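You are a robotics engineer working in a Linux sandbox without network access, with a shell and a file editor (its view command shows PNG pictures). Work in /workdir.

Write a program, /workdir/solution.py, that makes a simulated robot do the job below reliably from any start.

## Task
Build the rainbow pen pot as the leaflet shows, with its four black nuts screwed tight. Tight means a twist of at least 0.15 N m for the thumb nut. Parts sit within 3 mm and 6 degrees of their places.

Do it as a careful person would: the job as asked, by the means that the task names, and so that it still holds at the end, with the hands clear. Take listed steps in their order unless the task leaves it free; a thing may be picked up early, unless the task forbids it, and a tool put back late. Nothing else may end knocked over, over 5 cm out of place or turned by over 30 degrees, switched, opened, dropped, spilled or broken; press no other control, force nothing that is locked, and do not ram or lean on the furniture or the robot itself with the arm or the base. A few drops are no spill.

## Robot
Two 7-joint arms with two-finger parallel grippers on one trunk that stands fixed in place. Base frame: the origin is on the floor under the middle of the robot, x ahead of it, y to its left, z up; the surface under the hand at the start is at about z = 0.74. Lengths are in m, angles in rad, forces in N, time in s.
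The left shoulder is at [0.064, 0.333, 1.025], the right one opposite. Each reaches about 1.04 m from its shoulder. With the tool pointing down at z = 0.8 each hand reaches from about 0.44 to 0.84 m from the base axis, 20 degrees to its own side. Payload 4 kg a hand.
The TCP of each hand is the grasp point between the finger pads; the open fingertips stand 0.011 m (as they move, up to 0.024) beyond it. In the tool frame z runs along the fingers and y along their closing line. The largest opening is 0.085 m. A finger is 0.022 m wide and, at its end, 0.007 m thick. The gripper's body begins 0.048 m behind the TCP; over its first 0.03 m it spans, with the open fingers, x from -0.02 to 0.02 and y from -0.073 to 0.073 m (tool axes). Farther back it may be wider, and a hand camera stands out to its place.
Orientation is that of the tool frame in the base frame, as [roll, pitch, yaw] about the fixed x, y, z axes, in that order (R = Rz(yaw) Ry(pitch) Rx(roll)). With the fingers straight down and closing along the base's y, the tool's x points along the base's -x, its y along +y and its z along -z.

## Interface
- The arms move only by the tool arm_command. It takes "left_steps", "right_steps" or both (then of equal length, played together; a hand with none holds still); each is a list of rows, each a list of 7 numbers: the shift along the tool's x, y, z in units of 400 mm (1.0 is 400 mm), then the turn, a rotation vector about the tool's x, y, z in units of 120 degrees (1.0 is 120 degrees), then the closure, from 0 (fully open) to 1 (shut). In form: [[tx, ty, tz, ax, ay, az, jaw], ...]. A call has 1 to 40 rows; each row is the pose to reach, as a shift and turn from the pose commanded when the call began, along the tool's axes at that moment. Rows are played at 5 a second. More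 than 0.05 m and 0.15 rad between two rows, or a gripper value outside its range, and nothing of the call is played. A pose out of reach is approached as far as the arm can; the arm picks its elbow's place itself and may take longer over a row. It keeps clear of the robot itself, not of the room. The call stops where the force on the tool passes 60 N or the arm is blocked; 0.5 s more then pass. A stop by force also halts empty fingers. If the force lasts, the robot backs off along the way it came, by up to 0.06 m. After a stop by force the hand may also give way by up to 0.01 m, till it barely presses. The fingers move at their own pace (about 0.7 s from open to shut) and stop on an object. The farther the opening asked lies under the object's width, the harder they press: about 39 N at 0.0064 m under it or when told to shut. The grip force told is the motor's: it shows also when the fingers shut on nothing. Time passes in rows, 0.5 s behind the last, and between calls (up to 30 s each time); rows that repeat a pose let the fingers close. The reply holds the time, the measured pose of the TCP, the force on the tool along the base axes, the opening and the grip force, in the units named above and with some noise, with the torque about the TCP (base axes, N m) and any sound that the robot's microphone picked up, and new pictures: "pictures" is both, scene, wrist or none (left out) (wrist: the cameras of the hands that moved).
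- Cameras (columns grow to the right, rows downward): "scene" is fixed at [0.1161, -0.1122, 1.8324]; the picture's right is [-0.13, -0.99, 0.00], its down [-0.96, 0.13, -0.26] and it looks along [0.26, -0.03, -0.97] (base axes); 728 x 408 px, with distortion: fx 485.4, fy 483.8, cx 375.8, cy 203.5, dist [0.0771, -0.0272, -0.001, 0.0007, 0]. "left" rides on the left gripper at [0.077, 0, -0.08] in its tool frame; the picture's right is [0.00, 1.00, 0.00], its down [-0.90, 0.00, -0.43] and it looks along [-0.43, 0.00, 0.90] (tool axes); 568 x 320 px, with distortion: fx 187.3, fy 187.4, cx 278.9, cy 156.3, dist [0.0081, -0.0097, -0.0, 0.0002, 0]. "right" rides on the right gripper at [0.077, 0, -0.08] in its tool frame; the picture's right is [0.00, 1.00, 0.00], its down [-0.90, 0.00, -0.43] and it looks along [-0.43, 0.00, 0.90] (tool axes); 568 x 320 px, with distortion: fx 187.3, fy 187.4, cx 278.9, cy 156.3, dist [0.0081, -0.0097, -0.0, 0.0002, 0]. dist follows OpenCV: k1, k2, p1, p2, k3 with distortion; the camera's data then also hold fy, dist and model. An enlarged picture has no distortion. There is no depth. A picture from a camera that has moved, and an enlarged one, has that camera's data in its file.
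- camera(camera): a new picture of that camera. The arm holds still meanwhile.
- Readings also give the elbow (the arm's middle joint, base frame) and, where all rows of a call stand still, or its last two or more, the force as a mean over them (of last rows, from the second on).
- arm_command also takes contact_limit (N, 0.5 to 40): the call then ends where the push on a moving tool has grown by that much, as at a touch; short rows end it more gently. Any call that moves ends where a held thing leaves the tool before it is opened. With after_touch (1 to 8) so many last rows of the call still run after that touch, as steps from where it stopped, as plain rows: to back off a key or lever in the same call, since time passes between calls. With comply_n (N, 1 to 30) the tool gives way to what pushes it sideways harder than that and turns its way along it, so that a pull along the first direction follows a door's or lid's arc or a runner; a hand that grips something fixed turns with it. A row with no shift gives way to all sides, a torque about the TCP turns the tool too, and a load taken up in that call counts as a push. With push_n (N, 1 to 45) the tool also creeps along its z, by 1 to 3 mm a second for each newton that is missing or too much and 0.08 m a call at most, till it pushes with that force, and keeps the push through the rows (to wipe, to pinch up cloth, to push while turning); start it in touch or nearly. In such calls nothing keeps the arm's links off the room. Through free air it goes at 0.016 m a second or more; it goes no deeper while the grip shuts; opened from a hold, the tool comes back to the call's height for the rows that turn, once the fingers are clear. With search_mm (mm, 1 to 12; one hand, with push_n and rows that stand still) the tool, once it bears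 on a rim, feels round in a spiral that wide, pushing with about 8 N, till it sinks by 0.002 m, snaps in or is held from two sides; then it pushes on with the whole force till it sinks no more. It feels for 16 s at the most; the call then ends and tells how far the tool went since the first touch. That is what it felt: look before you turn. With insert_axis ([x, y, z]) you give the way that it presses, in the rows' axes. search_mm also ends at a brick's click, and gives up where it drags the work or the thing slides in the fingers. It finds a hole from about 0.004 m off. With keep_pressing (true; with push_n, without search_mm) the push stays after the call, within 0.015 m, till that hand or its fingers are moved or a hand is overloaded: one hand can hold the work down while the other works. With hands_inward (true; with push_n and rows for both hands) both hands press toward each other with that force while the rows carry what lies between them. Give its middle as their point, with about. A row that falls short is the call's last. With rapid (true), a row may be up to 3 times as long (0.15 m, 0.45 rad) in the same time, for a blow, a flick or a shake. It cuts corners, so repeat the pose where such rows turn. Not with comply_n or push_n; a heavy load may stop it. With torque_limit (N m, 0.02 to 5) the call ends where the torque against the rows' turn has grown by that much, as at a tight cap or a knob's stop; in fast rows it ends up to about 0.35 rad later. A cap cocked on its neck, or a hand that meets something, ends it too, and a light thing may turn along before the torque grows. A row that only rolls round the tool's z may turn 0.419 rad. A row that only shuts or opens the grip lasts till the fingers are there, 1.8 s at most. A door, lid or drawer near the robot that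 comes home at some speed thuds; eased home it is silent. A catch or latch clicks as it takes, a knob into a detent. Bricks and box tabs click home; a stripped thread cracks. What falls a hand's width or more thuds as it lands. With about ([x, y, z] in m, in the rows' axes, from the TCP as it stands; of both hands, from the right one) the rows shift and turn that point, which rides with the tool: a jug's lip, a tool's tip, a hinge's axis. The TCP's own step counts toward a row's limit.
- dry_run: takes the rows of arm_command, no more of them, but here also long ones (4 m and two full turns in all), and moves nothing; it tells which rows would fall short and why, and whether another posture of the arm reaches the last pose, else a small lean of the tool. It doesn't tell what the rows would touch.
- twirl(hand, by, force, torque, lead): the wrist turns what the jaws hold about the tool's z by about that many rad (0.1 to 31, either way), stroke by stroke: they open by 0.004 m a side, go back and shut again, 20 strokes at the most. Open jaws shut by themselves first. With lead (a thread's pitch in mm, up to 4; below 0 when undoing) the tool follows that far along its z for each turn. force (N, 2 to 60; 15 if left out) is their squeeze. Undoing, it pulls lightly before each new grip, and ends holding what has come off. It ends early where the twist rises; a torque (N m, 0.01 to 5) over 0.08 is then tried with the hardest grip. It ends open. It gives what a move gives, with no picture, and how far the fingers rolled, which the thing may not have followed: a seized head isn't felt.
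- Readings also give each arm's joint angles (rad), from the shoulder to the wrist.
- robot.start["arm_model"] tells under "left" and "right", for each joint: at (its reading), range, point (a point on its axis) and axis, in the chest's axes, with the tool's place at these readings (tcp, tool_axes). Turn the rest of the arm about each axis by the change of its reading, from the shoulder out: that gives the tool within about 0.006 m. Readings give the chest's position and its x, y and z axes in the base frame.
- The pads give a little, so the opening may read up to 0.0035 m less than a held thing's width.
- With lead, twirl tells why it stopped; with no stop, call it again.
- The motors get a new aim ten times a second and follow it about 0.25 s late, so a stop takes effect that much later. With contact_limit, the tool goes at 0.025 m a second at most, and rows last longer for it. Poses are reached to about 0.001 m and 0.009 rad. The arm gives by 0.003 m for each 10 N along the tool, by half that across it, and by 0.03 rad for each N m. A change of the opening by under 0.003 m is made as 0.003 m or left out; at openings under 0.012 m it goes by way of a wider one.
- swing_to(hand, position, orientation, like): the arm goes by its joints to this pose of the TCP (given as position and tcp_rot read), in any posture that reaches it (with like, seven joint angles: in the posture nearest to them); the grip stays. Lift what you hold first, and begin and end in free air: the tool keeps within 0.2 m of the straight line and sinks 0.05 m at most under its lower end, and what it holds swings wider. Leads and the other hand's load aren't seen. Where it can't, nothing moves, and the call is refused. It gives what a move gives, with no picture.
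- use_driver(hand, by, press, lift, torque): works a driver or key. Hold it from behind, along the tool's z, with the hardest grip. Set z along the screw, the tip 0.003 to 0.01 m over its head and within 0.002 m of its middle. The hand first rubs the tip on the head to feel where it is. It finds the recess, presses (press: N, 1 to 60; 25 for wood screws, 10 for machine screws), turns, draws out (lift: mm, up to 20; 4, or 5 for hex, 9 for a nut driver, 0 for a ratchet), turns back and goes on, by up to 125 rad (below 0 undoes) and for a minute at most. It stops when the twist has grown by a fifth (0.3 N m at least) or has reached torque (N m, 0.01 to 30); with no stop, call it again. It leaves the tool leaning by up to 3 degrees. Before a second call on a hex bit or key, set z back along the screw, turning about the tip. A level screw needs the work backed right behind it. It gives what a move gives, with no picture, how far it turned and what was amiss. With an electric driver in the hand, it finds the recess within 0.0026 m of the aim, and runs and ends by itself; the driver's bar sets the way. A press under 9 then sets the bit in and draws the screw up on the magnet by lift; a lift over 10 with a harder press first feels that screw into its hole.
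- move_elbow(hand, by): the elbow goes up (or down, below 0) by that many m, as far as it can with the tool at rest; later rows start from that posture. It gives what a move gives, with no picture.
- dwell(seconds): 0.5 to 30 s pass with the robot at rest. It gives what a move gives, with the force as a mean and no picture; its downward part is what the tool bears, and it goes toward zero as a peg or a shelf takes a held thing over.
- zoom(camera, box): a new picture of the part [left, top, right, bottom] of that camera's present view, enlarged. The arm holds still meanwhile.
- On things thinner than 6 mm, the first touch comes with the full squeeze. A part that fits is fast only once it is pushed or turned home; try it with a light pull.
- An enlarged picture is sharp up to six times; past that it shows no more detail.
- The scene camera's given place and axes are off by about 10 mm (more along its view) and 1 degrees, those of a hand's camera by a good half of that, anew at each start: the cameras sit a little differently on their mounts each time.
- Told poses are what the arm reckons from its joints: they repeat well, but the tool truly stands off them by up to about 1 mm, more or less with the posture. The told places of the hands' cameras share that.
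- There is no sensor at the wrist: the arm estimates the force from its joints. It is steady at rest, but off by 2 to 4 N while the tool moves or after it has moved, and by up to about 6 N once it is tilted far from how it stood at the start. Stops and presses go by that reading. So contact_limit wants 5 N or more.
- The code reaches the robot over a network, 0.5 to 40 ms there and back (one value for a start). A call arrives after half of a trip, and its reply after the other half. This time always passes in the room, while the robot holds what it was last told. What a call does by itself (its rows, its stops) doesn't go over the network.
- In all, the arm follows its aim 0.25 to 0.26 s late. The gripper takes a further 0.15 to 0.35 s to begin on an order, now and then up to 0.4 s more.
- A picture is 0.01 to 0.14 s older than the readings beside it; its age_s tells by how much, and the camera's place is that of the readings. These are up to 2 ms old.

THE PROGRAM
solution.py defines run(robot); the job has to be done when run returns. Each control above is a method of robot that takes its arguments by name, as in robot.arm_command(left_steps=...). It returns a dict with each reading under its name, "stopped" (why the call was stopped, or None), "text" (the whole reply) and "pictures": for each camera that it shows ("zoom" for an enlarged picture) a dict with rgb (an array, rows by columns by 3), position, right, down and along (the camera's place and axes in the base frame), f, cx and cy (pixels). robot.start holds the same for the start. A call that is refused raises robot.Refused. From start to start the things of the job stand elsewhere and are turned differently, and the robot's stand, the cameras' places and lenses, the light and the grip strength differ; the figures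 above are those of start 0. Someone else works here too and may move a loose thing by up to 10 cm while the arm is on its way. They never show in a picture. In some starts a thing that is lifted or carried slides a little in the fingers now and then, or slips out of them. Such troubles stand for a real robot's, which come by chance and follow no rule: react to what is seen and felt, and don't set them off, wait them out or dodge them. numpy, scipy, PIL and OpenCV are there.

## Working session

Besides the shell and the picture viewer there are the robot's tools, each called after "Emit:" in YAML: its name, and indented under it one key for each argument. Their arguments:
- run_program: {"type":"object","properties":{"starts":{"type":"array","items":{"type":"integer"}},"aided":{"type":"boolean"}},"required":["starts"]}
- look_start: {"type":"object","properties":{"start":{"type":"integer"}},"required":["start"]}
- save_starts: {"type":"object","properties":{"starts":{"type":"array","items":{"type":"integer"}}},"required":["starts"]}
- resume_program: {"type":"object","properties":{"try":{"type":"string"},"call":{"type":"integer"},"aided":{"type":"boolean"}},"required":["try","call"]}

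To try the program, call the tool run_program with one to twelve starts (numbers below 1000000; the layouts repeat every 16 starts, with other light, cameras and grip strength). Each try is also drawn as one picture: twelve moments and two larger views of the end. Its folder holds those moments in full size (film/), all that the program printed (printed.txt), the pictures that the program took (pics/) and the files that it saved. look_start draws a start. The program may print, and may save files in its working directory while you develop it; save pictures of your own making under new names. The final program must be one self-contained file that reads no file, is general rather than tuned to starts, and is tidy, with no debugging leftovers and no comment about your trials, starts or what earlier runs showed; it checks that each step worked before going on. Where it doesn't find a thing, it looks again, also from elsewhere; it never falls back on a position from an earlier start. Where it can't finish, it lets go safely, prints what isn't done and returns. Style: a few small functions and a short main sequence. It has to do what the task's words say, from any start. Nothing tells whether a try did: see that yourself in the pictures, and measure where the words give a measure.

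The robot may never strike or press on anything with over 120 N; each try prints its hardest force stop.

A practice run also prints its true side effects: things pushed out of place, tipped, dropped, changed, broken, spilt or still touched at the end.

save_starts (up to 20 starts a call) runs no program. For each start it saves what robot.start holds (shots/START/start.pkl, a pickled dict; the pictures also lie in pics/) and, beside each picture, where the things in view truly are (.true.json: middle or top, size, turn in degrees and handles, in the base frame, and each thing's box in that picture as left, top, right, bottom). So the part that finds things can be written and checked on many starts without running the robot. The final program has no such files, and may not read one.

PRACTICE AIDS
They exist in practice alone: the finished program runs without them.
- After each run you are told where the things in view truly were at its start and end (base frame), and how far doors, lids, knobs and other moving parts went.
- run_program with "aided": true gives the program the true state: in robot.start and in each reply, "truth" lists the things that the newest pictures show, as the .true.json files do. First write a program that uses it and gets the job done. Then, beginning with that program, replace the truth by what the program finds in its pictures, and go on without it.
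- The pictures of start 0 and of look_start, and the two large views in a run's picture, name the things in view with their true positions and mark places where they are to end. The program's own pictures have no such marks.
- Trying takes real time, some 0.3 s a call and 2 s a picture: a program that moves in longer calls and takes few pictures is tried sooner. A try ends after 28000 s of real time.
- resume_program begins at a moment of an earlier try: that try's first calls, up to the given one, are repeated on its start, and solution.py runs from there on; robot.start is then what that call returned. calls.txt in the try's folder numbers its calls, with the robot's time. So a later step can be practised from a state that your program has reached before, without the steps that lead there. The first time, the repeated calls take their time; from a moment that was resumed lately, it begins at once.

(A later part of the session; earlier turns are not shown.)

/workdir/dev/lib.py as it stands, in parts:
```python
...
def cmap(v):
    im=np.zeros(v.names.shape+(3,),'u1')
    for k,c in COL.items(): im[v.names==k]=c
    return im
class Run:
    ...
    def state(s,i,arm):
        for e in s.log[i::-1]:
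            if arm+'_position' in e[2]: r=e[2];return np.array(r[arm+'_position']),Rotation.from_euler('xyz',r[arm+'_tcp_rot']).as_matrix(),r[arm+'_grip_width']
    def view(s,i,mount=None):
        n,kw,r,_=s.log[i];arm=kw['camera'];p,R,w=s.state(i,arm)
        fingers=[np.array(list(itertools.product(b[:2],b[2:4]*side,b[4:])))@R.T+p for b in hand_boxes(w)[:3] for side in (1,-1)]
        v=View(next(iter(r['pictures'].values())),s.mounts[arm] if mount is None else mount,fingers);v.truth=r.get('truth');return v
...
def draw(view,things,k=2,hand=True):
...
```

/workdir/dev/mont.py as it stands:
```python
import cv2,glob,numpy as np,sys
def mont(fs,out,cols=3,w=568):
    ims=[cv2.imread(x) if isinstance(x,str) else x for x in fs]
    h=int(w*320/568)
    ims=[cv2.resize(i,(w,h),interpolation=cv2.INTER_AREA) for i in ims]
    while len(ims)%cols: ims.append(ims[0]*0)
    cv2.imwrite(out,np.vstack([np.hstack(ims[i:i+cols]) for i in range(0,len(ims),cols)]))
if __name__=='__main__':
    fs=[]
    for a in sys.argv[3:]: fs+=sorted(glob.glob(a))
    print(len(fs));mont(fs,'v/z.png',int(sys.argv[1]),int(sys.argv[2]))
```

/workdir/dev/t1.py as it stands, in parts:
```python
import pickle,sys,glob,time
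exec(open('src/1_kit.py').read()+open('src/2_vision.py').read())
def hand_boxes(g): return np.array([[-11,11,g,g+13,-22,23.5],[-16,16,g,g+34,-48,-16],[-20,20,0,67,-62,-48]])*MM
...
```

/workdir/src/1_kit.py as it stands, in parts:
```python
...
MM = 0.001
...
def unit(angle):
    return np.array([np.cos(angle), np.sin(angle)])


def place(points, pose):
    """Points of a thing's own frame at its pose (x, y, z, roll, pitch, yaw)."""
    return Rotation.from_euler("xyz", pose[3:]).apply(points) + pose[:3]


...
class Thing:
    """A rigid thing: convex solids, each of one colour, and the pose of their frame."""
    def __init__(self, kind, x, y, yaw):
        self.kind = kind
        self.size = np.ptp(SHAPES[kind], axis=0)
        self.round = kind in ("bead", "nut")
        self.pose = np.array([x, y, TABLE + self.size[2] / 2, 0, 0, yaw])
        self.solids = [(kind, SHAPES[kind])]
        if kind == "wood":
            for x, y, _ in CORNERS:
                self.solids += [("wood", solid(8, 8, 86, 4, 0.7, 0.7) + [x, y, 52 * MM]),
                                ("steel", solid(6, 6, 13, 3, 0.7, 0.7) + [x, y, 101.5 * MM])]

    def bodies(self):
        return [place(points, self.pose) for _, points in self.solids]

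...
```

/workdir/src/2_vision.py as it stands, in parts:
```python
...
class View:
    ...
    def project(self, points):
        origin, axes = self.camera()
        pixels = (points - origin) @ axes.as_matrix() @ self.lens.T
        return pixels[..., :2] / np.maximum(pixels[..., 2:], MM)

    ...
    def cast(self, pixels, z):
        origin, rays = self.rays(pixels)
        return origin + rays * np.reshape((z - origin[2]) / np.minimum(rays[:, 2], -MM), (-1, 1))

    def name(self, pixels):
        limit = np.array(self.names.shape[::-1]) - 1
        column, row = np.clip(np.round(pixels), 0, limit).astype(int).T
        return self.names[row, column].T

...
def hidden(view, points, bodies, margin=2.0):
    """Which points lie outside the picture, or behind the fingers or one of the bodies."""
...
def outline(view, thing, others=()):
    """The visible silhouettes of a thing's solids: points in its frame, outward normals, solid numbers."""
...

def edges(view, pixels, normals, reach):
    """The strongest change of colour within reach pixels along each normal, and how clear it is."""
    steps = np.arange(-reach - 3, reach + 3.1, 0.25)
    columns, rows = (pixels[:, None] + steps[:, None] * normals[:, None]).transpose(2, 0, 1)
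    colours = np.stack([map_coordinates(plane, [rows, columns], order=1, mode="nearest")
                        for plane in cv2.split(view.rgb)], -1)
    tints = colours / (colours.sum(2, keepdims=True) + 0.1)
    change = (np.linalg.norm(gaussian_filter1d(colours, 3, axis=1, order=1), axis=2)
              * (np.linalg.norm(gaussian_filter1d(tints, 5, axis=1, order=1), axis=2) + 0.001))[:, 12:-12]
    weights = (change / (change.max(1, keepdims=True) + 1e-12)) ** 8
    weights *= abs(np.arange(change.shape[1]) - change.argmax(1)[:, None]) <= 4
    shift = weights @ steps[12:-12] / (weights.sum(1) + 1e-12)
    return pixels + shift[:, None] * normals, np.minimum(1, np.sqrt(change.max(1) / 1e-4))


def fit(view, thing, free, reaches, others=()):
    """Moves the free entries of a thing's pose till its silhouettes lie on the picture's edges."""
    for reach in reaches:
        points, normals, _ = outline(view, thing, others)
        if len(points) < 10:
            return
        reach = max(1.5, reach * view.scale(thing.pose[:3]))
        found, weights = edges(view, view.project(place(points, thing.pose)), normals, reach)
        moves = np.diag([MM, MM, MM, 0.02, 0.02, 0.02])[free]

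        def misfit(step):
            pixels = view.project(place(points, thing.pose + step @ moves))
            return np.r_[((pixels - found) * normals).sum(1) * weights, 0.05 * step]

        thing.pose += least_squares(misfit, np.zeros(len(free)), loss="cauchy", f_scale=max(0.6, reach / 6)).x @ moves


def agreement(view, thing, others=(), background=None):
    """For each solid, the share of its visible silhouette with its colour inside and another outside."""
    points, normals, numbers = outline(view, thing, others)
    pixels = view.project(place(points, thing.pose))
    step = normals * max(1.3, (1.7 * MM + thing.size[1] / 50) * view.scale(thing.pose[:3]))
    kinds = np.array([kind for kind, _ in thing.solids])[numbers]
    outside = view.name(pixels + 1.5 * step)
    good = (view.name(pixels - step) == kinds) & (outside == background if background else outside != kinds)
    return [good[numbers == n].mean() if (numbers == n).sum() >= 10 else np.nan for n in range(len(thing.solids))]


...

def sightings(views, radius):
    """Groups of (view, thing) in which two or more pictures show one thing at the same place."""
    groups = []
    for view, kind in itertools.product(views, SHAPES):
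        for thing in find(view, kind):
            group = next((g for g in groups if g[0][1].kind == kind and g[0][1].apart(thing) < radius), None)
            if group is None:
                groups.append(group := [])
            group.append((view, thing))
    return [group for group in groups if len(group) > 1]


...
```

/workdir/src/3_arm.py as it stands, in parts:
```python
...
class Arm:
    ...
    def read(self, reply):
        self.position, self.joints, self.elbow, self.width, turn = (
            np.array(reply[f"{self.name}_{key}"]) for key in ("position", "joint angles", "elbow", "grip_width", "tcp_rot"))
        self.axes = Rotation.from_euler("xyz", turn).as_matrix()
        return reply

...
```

```bash
cd /workdir; cat runs/017_start7/notes.txt | cut -c1-260 | head -70
```

```text
[3 8s] a [0.906, 0.538, -0.093, 1.189, 0.044, 1.419, 0.581]
[4 13s] park [-0.157, 0.286, 0.876, 1.672, -0.225, 1.29, 0.253] [0.1811, 0.357, 1.4272]
[5 18s] a [0.915, 0.534, -0.082, 1.192, 0.044, 1.415, 0.576]
[6 22s] park [-0.154, 0.286, 0.885, 1.672, -0.23, 1.288, 0.26] [0.181, 0.3569, 1.4269]
[7 26s] out [0.59, 0.569, 0.37, 1.255, -0.204, 1.356, 0.166] [0.2531, 0.207, 1.378]
[8 27s] elbow [0.592, 0.569, 0.37, 1.253, -0.202, 1.356, 0.166] [0.2531, 0.207, 1.378]
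[9 28s] swung [0.592, 0.569, 0.37, 1.253, -0.202, 1.356, 0.166] [0.2531, 0.207, 1.378] [-0.5, 0.1, -0.4, 4.0016, -2.4596, -0.6979] []
[10 30s] home [0.119, 0.347, 0.597, 1.641, -0.206, 1.216, 0.223] [0.2062, 0.3192, 1.419]
[13 39s] back 0.315 -0.173 True 0 [-0.627, 1.518, -1.412, 2.313, -0.749, -0.161, 2.365] [0.3942, 0.585, 1.0531]
[14 40s]   at True [-0.5, 0.0009, 0.3575, -0.7522, -0.7668, -1.9998] [-0.339, 1.707, -1.491, 2.206, -0.623, -0.412, 2.313] [0.45, 0.479, 0.974]
[17 48s] home [-0.431, 0.328, -0.157, 1.62, 0.051, 1.199, -0.038] [0.1798, 0.3911, 1.4241]
[20 54s] back 0.54 -0.242 True 0 [-0.398, 1.382, -1.267, 1.81, -0.401, 0.209, 1.911] [0.4361, 0.4991, 1.11]
[21 56s]   at True [-0.4, 0.1009, 0.1575, 3.2086, -1.8605, 1.9628] [-0.171, 1.471, -1.279, 1.679, -0.375, 0.091, 1.895] [0.4699, 0.411, 1.073]
[24 63s] home [-0.415, 0.326, -0.138, 1.62, 0.047, 1.197, -0.028] [0.1799, 0.3889, 1.424]
[27 70s] back 0.335 -0.087 True 0 [-0.836, 1.246, -1.152, 2.267, -0.883, 0.316, 2.538] [0.3191, 0.631, 1.165]
[28 71s]   at True [0.1, 0.3009, -0.5425, 2.0652, 1.3881, -0.0011] [-0.6, 1.595, -1.381, 2.238, -0.932, -0.157, 2.623] [0.401, 0.5771, 1.0211]
[31 78s] home [-0.405, 0.326, -0.122, 1.62, 0.038, 1.197, -0.021] [0.1811, 0.3882, 1.424]
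[34 85s] back 0.619 -0.26 True 0 [-0.29, 1.363, -1.185, 1.503, -0.386, 0.435, 1.848] [0.451, 0.4571, 1.117]
[35 86s]   at True [0.0, -0.5991, -0.2425, -0.4552, -2.6102, -0.0017] [-0.077, 1.442, -1.185, 1.358, -0.377, 0.346, 1.834] [0.4751, 0.371, 1.0852]
[38 93s] home [-0.403, 0.326, -0.12, 1.621, 0.038, 1.194, -0.023] [0.1809, 0.3881, 1.4241]
[41 100s] back 0.53 -0.13 True 0 [-0.635, 1.258, -1.133, 1.913, -0.649, 0.44, 2.201] [0.3758, 0.5739, 1.159]
[42 101s]   at True [-0.1, -0.2991, -0.1425, -2.4668, -1.9233, -2.0004] [-0.424, 1.403, -1.203, 1.854, -0.663, 0.218, 2.231] [0.4332, 0.509, 1.101]
[45 108s] home [-0.389, 0.326, -0.103, 1.616, 0.035, 1.201, -0.023] [0.1823, 0.3859, 1.4239]
[48 115s] back 0.418 -0.104 True 0 [-0.703, 1.216, -1.093, 1.997, -0.738, 0.476, 2.316] [0.354, 0.591, 1.1761]
[49 116s]   at True [0.2, 0.1009, -0.2425, 1.0058, 1.8831, 1.001] [-0.499, 1.396, -1.201, 1.963, -0.784, 0.19, 2.377] [0.4181, 0.5359, 1.104]
[52 124s] home [-0.382, 0.325, -0.089, 1.62, 0.026, 1.199, -0.012] [0.1821, 0.3849, 1.4241]
[55 130s] back 0.359 -0.22 True 0 [-0.494, 1.491, -1.4, 2.138, -0.901, -0.105, 2.478] [0.4241, 0.5379, 1.065]
[56 132s]   at True [0.1, 0.0009, 0.0575, -1.2563, -5.456, -0.0041] [-0.239, 1.677, -1.496, 2.004, -0.791, -0.312, 2.457] [0.464, 0.4401, 0.9869]
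```

```bash
cd /workdir
cat > /tmp/q.py <<'E'
import sys; sys.path.insert(0,'dev')
from lib import *
r=Run('013_start4')
print([l[:150] for l in open(r.dir+'/notes.txt') if 'LOST' in l or 'survey' in l])
ims=[]
for i in (168,169,170,171):
    if r.log[i][0]!='camera': continue
    v=r.view(i);kind='bead'
    mask=(v.names==kind).astype('u1')
    for c in cv2.findContours(mask,cv2.RETR_EXTERNAL,cv2.CHAIN_APPROX_NONE)[0]:
        if len(c)<10: continue
        t=Thing(kind,0,0,0);s=v.cast(c[:,0],t.pose[2])[:,:2];ce,si,d=cv2.minAreaRect(s.astype('f4'));t.pose[:2]=ce
        a0=agreement(v,t,background='table');p0=t.pose.copy()
        h=hidden(v,t.bodies()[0],[]).mean()
        fit(v,t,[0,1],[5*MM,2*MM]);print(i,ce,si,h,a0,agreement(v,t,background='table'),(t.pose-p0)[:2]*1000)
        u=v.project(t.pose[:3]).astype(int)*8
        ims.append(draw(v,[t],8)[u[1]-160:u[1]+160,u[0]-284:u[0]+284]);ims.append(cv2.resize(cmap(v),None,fx=8,fy=8,interpolation=0)[u[1]-160:u[1]+160,u[0]-284:u[0]+284])
mont([i for i in ims if i.size],'v/z.png',2,450)
E
python3 /tmp/q.py
```

```text
["[32 45s] survey ['bead', 'bead', 'bead', 'bead', 'blue', 'blue', 'green', 'green', 'nut', 'nut', 'nut', 'nut', 'orange', 'orange', 'purple', 'purple',", '[171 250s] LOST bead [0.5982, 0.1257, 0.748, 0.0, 0.0, 0.2382]\n', "[202 291s] survey ['bead', 'blue', 'blue', 'green', 'green', 'nut', 'nut', 'nut', 'nut', 'purple', 'purple'] [0.4544, -0.229, 0.749, 0.0, 0.0, 3.1413]", '[220 325s] LOST bead [0.33, -0.11, 0.748, 0.0, 0.0, -0.4928]\n', "[256 379s] survey ['bead', 'blue', 'blue', 'green', 'green', 'nut', 'nut', 'nut', 'purple', 'purple'] [0.4544, -0.229, 0.749, 0.0, 0.0, 3.1413] 54\n", "[497 754s] survey ['nut', 'nut'] [0.4527, -0.2284, 0.749, 0.0, 0.0, 3.1621] 54\n"]
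171 (0.5973716974258423, 0.12489387392997742) (0.019043486565351486, 0.020953672006726265) 0.0 [np.float64(1.0)] [np.float64(0.3)] [ 5.3787 -2.5069]
```

View /workdir/v/z.png

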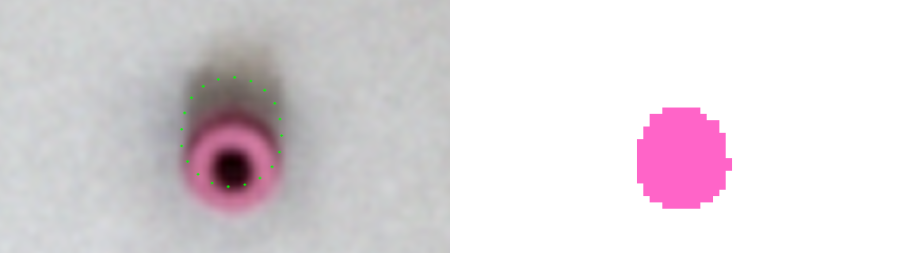

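```bash
cd /workdir; python3 - <<'E'
import re
s=open('src/2_vision.py').read()
s=s.replace('''def edges(view, pixels, normals, reach):
    """The strongest change of colour within reach pixels along each normal, and how clear it is."""
    steps = np.arange(-reach - 3, reach + 3.1, 0.25)
    columns, rows = (pixels[:, None] + steps[:, None] * normals[:, None]).transpose(2, 0, 1)
    colours = np.stack([map_coordinates(plane, [rows, columns], order=1, mode="nearest")
                        for plane in cv2.split(view.rgb)], -1)
    tints = colours / (colours.sum(2, keepdims=True) + 0.1)
    change = (np.linalg.norm(gaussian_filter1d(colours, 3, axis=1, order=1), axis=2)
              * (np.linalg.norm(gaussian_filter1d(tints, 5, axis=1, order=1), axis=2) + 0.001))[:, 12:-12]
''','''def edges(view, pixels, normals, kinds, reach, beyond):
    """The strongest change within reach pixels along each normal that ends this colour, and how clear it is."""
    steps = np.arange(-reach - 3, reach + 3.1, 0.25)
    lines = pixels[:, None] + steps[:, None] * normals[:, None]
    colours = np.stack([map_coordinates(plane, [lines[..., 1], lines[..., 0]], order=1, mode="nearest")
                        for plane in cv2.split(view.rgb)], -1)
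    tints = colours / (colours.sum(2, keepdims=True) + 0.1)
    change = (np.linalg.norm(gaussian_filter1d(colours, 3, axis=1, order=1), axis=2)
              * (np.linalg.norm(gaussian_filter1d(tints, 5, axis=1, order=1), axis=2) + 0.001)
              * np.where(view.name(lines + beyond * normals[:, None]) == kinds[:, None], 0.1, 1))[:, 12:-12]
''')
s=s.replace('''        points, normals, _ = outline(view, thing, others)
        if len(points) < 10:
            return
        reach = max(1.5, reach * view.scale(thing.pose[:3]))
        found, weights = edges(view, view.project(place(points, thing.pose)), normals, reach)
''','''        points, normals, numbers = outline(view, thing, others)
        if len(points) < 10:
            return
        scale = view.scale(thing.pose[:3])
        reach = max(1.5, reach * scale)
        found, weights = edges(view, view.project(place(points, thing.pose)), normals, thing.kinds()[numbers],
                               reach, 1 + 2 * MM * scale)
''')
s=s.replace("kinds = np.array([kind for kind, _ in thing.solids])[numbers]","kinds = thing.kinds()[numbers]")
open('src/2_vision.py','w').write(s)
s=open('src/1_kit.py').read()
s=s.replace('''    def bodies(self):''','''    def kinds(self):
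        return np.array([kind for kind, _ in self.solids])

    def bodies(self):''')
open('src/1_kit.py','w').write(s)
E
cat > /tmp/q.py <<'E'
import sys; sys.path.insert(0,'dev')
from lib import *
r=Run('013_start4')
for tag,i,k in r.kept:
    if tag!='pot' or not k['held']: continue
    v=r.view(i,k['mount']);kind,pose=k['held'];p,R,w=r.state(i,'right')
    t=Thing(kind,0,0,0);t.pose=pose.copy()
    fit(v,t,[0,1] if t.round else [0,1,5],[4*MM,2*MM,MM]);a=agreement(v,t)[0];p1=t.pose.copy()
    fit(v,t,[0,1,2] if t.round else [0,1,2,4,5],[4*MM,2*MM,MM])
    d=t.pose-p1;p2=t.pose.copy()
    if t.round: fit(v,t,[0,1,2,4],[2*MM,MM])
    print(i,kind,((p1-pose)[:3]@R*1000).round(2),round(a,2),'| free',(d[:3]@R*1000).round(2),np.degrees(d[4:]).round(2),round(agreement(v,t)[0],2),np.degrees(t.pose[4]).round(1),((t.pose-p2)[:3]@R*1000).round(2))
E
python3 /tmp/q.py
```

```text
40 red [-0.66 -0.4   0.  ] 1.0 | free [ 0.12 -0.07 -0.79] [ 0.28 -0.06] 1.0 0.3 [0. 0. 0.]
55 red [-1.49 -0.21 -0.01] 0.8 | free [ 0.08 -0.05 -0.51] [ 0.67 -0.07] 0.79 0.7 [0. 0. 0.]
70 orange [ 1.32 -0.87  0.  ] 0.92 | free [ 0.11 -0.04 -0.63] [-0.47  0.  ] 0.9 -0.5 [0. 0. 0.]
85 orange [-0.37 -0.81 -0.  ] 0.84 | free [ 0.2  -0.04 -1.02] [-0.67 -0.05] 0.85 -0.7 [0. 0. 0.]
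100 yellow [ 0.39 -0.03 -0.  ] 0.89 | free [ 0.16 -0.06 -0.93] [-0.33 -0.01] 0.9 -0.3 [0. 0. 0.]
115 yellow [ 0.01 -0.14 -0.  ] 0.91 | free [ 0.11 -0.03 -0.6 ] [-0.05 -0.01] 0.91 -0.0 [0. 0. 0.]
130 bead [-1.52 -0.12 -0.01] 1.0 | free [-0.27  0.01  0.34] [0. 0.] 0.97 5.8 [ 1.01 -0.08 -1.21]
145 bead [-2.34 -0.17 -0.  ] 1.0 | free [-0.61  0.03  0.76] [0. 0.] 0.97 5.5 [ 1.01 -0.08 -1.21]
160 bead [ 0.53 -0.24 -0.  ] 1.0 | free [-1.02  0.05  1.2 ] [0. 0.] 1.0 4.5 [ 0.6  -0.05 -0.76]
264 bead [-1.8  -0.33 -0.01] 1.0 | free [ 4.26 -0.31 -4.44] [0. 0.] 1.0 1.9 [ 0.27  0.09 -0.29]
279 green [-0.27 -0.95  0.  ] 1.0 | free [ 0.12 -0.05 -0.63] [-0.36 -0.02] 1.0 -0.4 [0. 0. 0.]
294 green [ 0.19 -0.62 -0.  ] 1.0 | free [ 0.11 -0.04 -0.56] [-0.32 -0.01] 1.0 -0.3 [0. 0. 0.]
309 blue [ 0.92 -0.38  0.  ] 1.0 | free [ 2.56 -0.19 -1.99] [ 0.69 -0.15] 0.82 0.7 [0. 0. 0.]
324 blue [ 0.54 -0.36  0.  ] 1.0 | free [ 3.53 -0.18 -1.9 ] [ 1.42 -0.18] 0.81 1.4 [0. 0. 0.]
339 purple [-0.01 -0.54  0.  ] 1.0 | free [ 3.45 -0.22 -1.95] [ 0.92 -0.23] 0.8 0.9 [0. 0. 0.]
354 purple [ 0.04 -0.96 -0.  ] 1.0 | free [ 0.2  -0.08 -1.04] [-0.74 -0.02] 1.0 -0.7 [0. 0. 0.]
369 nut [-0.28 -0.34  0.  ] 0.76 | free [ 2.16 -0.11 -2.3 ] [0. 0.] 0.83 2.7 [ 0.21 -0.03 -0.26]
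402 nut [-0.   -0.48 -0.  ] 0.79 | free [ 1.82 -0.09 -2.  ] [0. 0.] 0.76 1.7 [ 0.29 -0.01 -0.33]
435 nut [-0.42 -0.04  0.  ] 0.73 | free [ 2.35 -0.14 -2.45] [0. 0.] 0.8 -0.7 [-0.06  0.02  0.07]
505 nut [ 0.03 -0.23  0.  ] 0.75 | free [ 1.97 -0.15 -2.09] [0. 0.] 0.85 3.0 [ 0.28 -0.02 -0.36]
```

```bash
cd /workdir; cat > /tmp/q.py <<'E'
import sys; sys.path.insert(0,'dev')
from lib import *
r=Run('013_start4');ims=[]
for tag,i,k in r.kept:
    if tag!='pot' or not k['held'] or i not in (40,130,324,402): continue
    v=r.view(i,k['mount']);kind,pose=k['held'];p,R,w=r.state(i,'right')
    t=Thing(kind,0,0,0);t.pose=pose.copy()
    fit(v,t,[0,1] if t.round else [0,1,5],[4*MM,2*MM,MM])
    pot=Thing('wood',0,0,0);pot.pose,pot.solids=k['pot'];fit(v,pot,[0,1,5],[5*MM,2*MM,MM],[t])
    ims.append(draw(v,[t,pot],2));print(v.rgb.shape,v.lens[0,0])
mont(ims,'v/z.png',2,800)
E
python3 /tmp/q.py
```

```text
(319, 568, 3) 275.0
(319, 568, 3) 348.9
(319, 568, 3) 278.0
(319, 568, 3) 338.5
```

View /workdir/v/z.png

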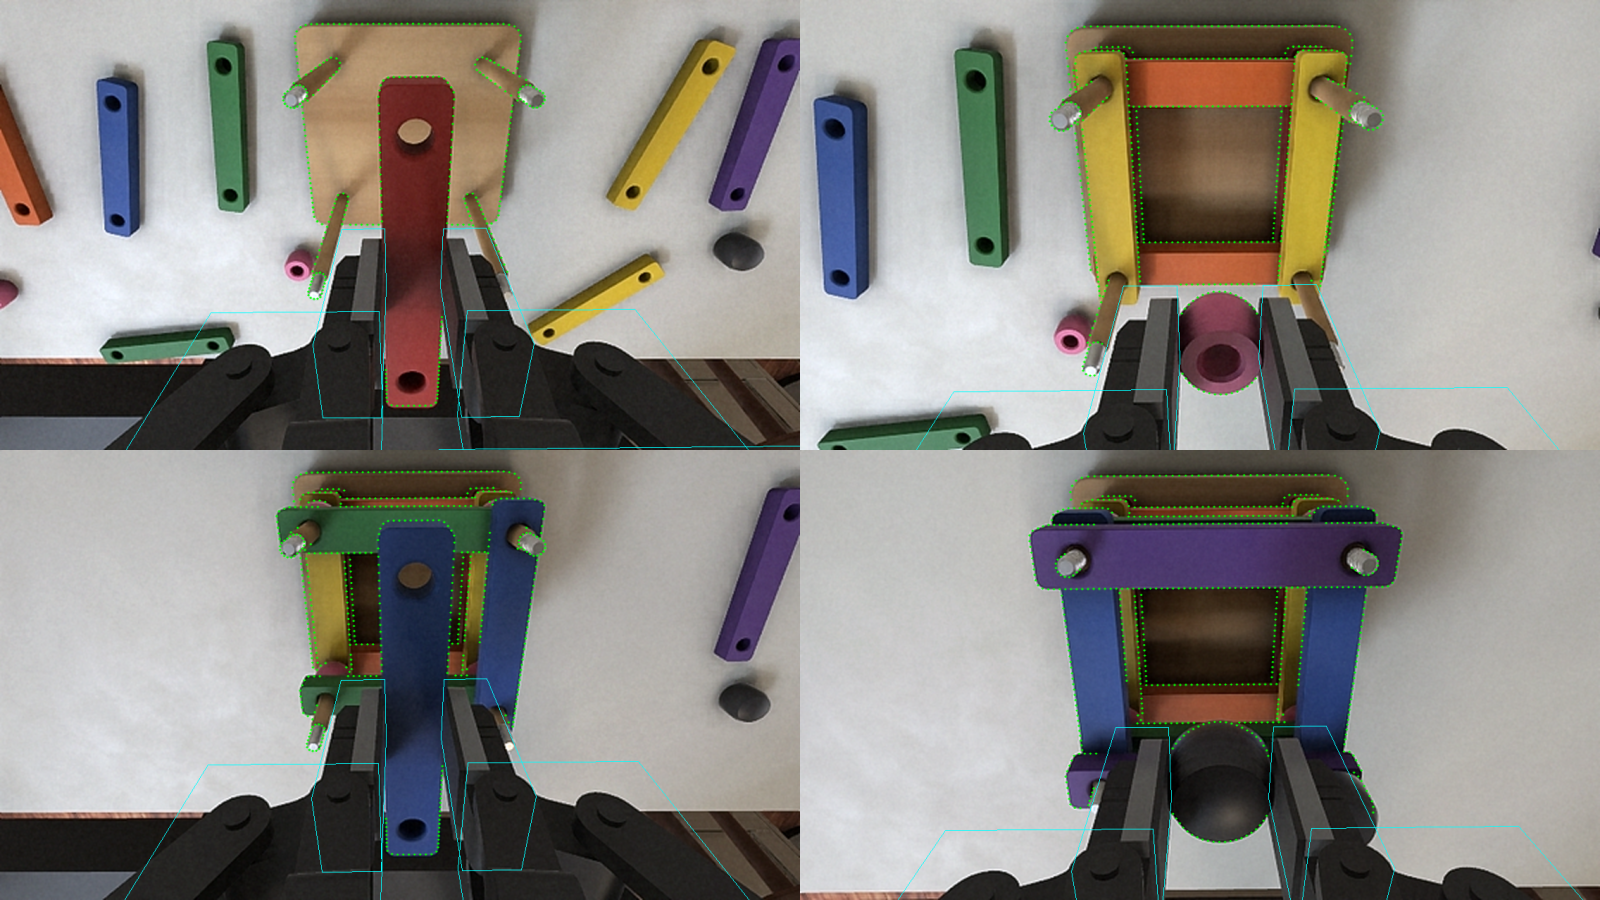

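```bash
cd /workdir; cp -r src src_v1; python3 - <<'E'
s=open('src/2_vision.py').read()
a=s.index('def agreement('); b=s.index('def sightings(')
s=s[:a]+'''def agreement(view, thing, others=(), last=False):
    """The share of the visible silhouettes (or of the last solid's) with their own colour inside only."""
    points, normals, numbers = outline(view, thing, others)
    pixels, kinds = view.project(place(points, thing.pose)), thing.kinds()[numbers]
    step = normals * max(1.3, 2.2 * MM * view.scale(thing.pose[:3]))
    good = (view.name(pixels - step) == kinds) & (view.name(pixels + 1.5 * step) != kinds)
    good = good[numbers == len(thing.solids) - 1 if last else kinds != "steel"]
    return good.mean() if len(good) >= 8 else 0


def find(view, kind, pot=None):
    """The things of one kind that a picture shows lying free on the table."""
    mask = (view.names == kind).astype(np.uint8)
    if kind == "wood":
        mask = cv2.morphologyEx(mask, cv2.MORPH_OPEN, np.ones((9, 9)))
    found = []
    for contour in cv2.findContours(mask, cv2.RETR_EXTERNAL, cv2.CHAIN_APPROX_NONE)[0]:
        thing = Thing(kind, 0, 0, 0)
        spots = view.cast(contour[:, 0], thing.pose[2])[:, :2]
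        centre, sides, degrees = cv2.minAreaRect(spots.astype(np.float32))
        excess = np.sort(sides)[::-1] - thing.size[:2]
        if len(contour) < 10 or not (-14 * MM < excess).all() or (excess > 45 * MM).any() or np.hypot(*centre) > 1.1:
            continue
        thing.pose[[0, 1, 5]] = *centre, np.radians(degrees + 90 * (sides[1] > sides[0]))
        if hidden(view, thing.bodies()[0], pot.bodies() if pot else []).mean() > 0.2:
            continue
        fit(view, thing, thing.flat, [5 * MM, 2 * MM])
        thing.score = agreement(view, thing)
        if thing.score > 0.55:
            found.append(thing)
    return found


def search(view, pot):
    """Moves the pot's pose to where, within 12 cm, the picture matches its colours best."""
    points, normals, numbers = (column[::3] for column in outline(view, pot))
    points = place(points, pot.pose)
    inner = view.cast(view.project(points) - normals * 4 * MM * view.scale(pot.pose[:3]), points[:, 2]) - pot.pose[:3]
    spots, best = pot.pose[:3] + np.mgrid[-0.12:0.12:0.005, -0.12:0.12:0.005, 0:1].reshape(3, -1).T, []
    for turn in np.arange(-1.5, 1.5, 0.1):
        names = view.name(view.project(Rotation.from_euler("z", turn).apply(inner) + spots[:, None]))
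        scores = (names == pot.kinds()[numbers]).mean(1) - abs(turn) / 20
        best.append((scores.max(), np.r_[spots[scores.argmax()], 0, 0, pot.pose[5] + turn]))
    pot.pose = max(best, key=lambda choice: choice[0])[1]


'''+s[b:]
s=s.replace('''def sightings(views, radius):''','''def sightings(views, radius, pot=None):''').replace("for thing in find(view, kind):\n            group","for thing in find(view, kind, pot):\n            group")
open('src/2_vision.py','w').write(s)
s=open('src/1_kit.py').read()
s=s.replace('''        self.pose = np.array(''','''        self.flat = [0, 1] if self.round else [0, 1, 5]     # the entries of the pose that show it shifted on a level
        self.pose = np.array(''')
open('src/1_kit.py','w').write(s)
E
cat > /tmp/q.py <<'E'
import sys; sys.path.insert(0,'dev')
from lib import *
r=Run('013_start4');rng=np.random.default_rng(0)
for tag,i,k in r.kept[::2]+r.kept[1::8]:
    if tag!='pot': continue
    v=r.view(i,k['mount']);o=[]
    if k['held']:
        kind,pose=k['held'];t=Thing(kind,0,0,0);t.pose=pose.copy();fit(v,t,t.flat,[4*MM,2*MM,MM]);o=[t]
    pot=Thing('wood',0,0,0);pot.pose,pot.solids=k['pot'];fit(v,pot,[0,1,5],[5*MM,2*MM,MM],o);p0=pot.pose.copy();a=agreement(v,pot,o);l=agreement(v,pot,o,True)
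    out=[]
    for d in (8,15,40):
        pot.pose=p0+np.r_[unit(rng.uniform(0,6.3))*d*MM,0,0,0,0];fit(v,pot,[0,1,5],[5*MM,2*MM,MM],o);out+=[round(np.linalg.norm((pot.pose-p0)[:2])*1000,1),round(agreement(v,pot,o),2)]
    pot.pose=p0+np.r_[unit(rng.uniform(0,6.3))*.03,0,0,0,.4];t0=time.time();search(v,pot)
    print(i,len(pot.solids)-9,bool(o),round(a,2),round(l,2),np.array(out),((pot.pose-p0)[[0,1,5]]*1000).round(0),round(time.time()-t0,1))
E
python3 /tmp/q.py
```

```text
47 1 False 0.81 1.0 [ 0.1   0.82 14.3   0.22 39.5   0.02] [-0. -2.  0.] 0.5
62 2 False 0.93 0.99 [ 8.2   0.18 13.4   0.04 39.9   0.01] [2. 0. 0.] 0.8
77 3 False 0.93 0.94 [ 5.7   0.45 11.6   0.43 37.9   0.07] [-0.  1.  0.] 0.8
92 4 False 0.93 0.98 [ 0.    0.93 13.7   0.32 36.2   0.4 ] [-2.  2.  0.] 0.7
107 5 False 0.89 1.0 [ 0.    0.89 15.8   0.3  42.    0.01] [-2. -1.  0.] 0.7
122 6 False 0.85 0.91 [ 9.    0.41 14.8   0.02 40.    0.02] [2. 1. 0.] 1.0
137 7 False 0.83 0.6 [ 0.    0.83 12.9   0.02 39.8   0.39] [-0.  2.  0.] 0.8
152 8 False 0.84 0.64 [ 1.3   0.67 12.4   0.02 39.    0.04] [ 2. -1.  0.] 0.7
167 9 False 0.82 0.84 [ 0.1   0.81 16.8   0.23 37.4   0.19] [-1. -2.  0.] 0.7
271 10 False 0.81 1.0 [ 5.8   0.35 14.4   0.03 37.5   0.01] [ 1. -2.  0.] 0.8
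286 11 False 0.89 0.99 [ 6.1   0.41 13.4   0.13 39.6   0.04] [-1.  0.  0.] 0.8
301 12 False 0.9 1.0 [ 4.6   0.43 14.2   0.01 35.7   0.23] [-1. -1.  0.] 0.8
316 13 False 0.89 1.0 [ 1.9   0.66 13.6   0.08 39.1   0.01] [ 2. -0.  0.] 1.1
331 14 False 0.91 1.0 [ 3.2   0.47 13.7   0.41 38.8   0.  ] [ 3. -1.  0.] 1.1
346 15 False 0.92 1.0 [ 7.2   0.49 13.4   0.28 43.3   0.22] [-2. -0.  0.] 1.1
361 16 False 0.9 1.0 [ 5.7   0.46 13.9   0.39 38.4   0.03] [-1.  0.  0.] 1.4
394 17 False 0.9 0 [ 7.5   0.51 16.1   0.01 40.4   0.03] [-2. -0.  0.] 1.0
427 18 False 0.89 0 [ 2.5   0.57 15.7   0.02 37.4   0.  ] [2. 2. 0.] 1.6
460 19 False 0.85 0.67 [ 7.1   0.21 14.3   0.24 36.7   0.08] [-2. -2.  0.] 1.0
505 19 True 0.82 0.64 [ 5.4   0.2  14.4   0.24 38.9   0.02] [1. 2. 0.] 0.9
40 0 True 0.67 0.0 [ 7.3   0.25 14.6   0.26 36.6   0.08] [2. 1. 0.] 0.6
100 4 True 0.94 0.94 [ 6.3   0.41 16.4   0.28 38.4   0.01] [ 2. -2.  0.] 0.5
160 8 True 0.82 0.62 [ 0.    0.82 15.3   0.25 36.8   0.  ] [-1. -1.  0.] 0.7
294 11 True 0.88 0.98 [ 4.6   0.33 16.3   0.04 38.7   0.18] [-1.  2.  0.] 0.7
354 15 True 0.87 1.0 [ 1.6   0.57 15.5   0.29 35.    0.  ] [-1. -2.  0.] 1.0
```

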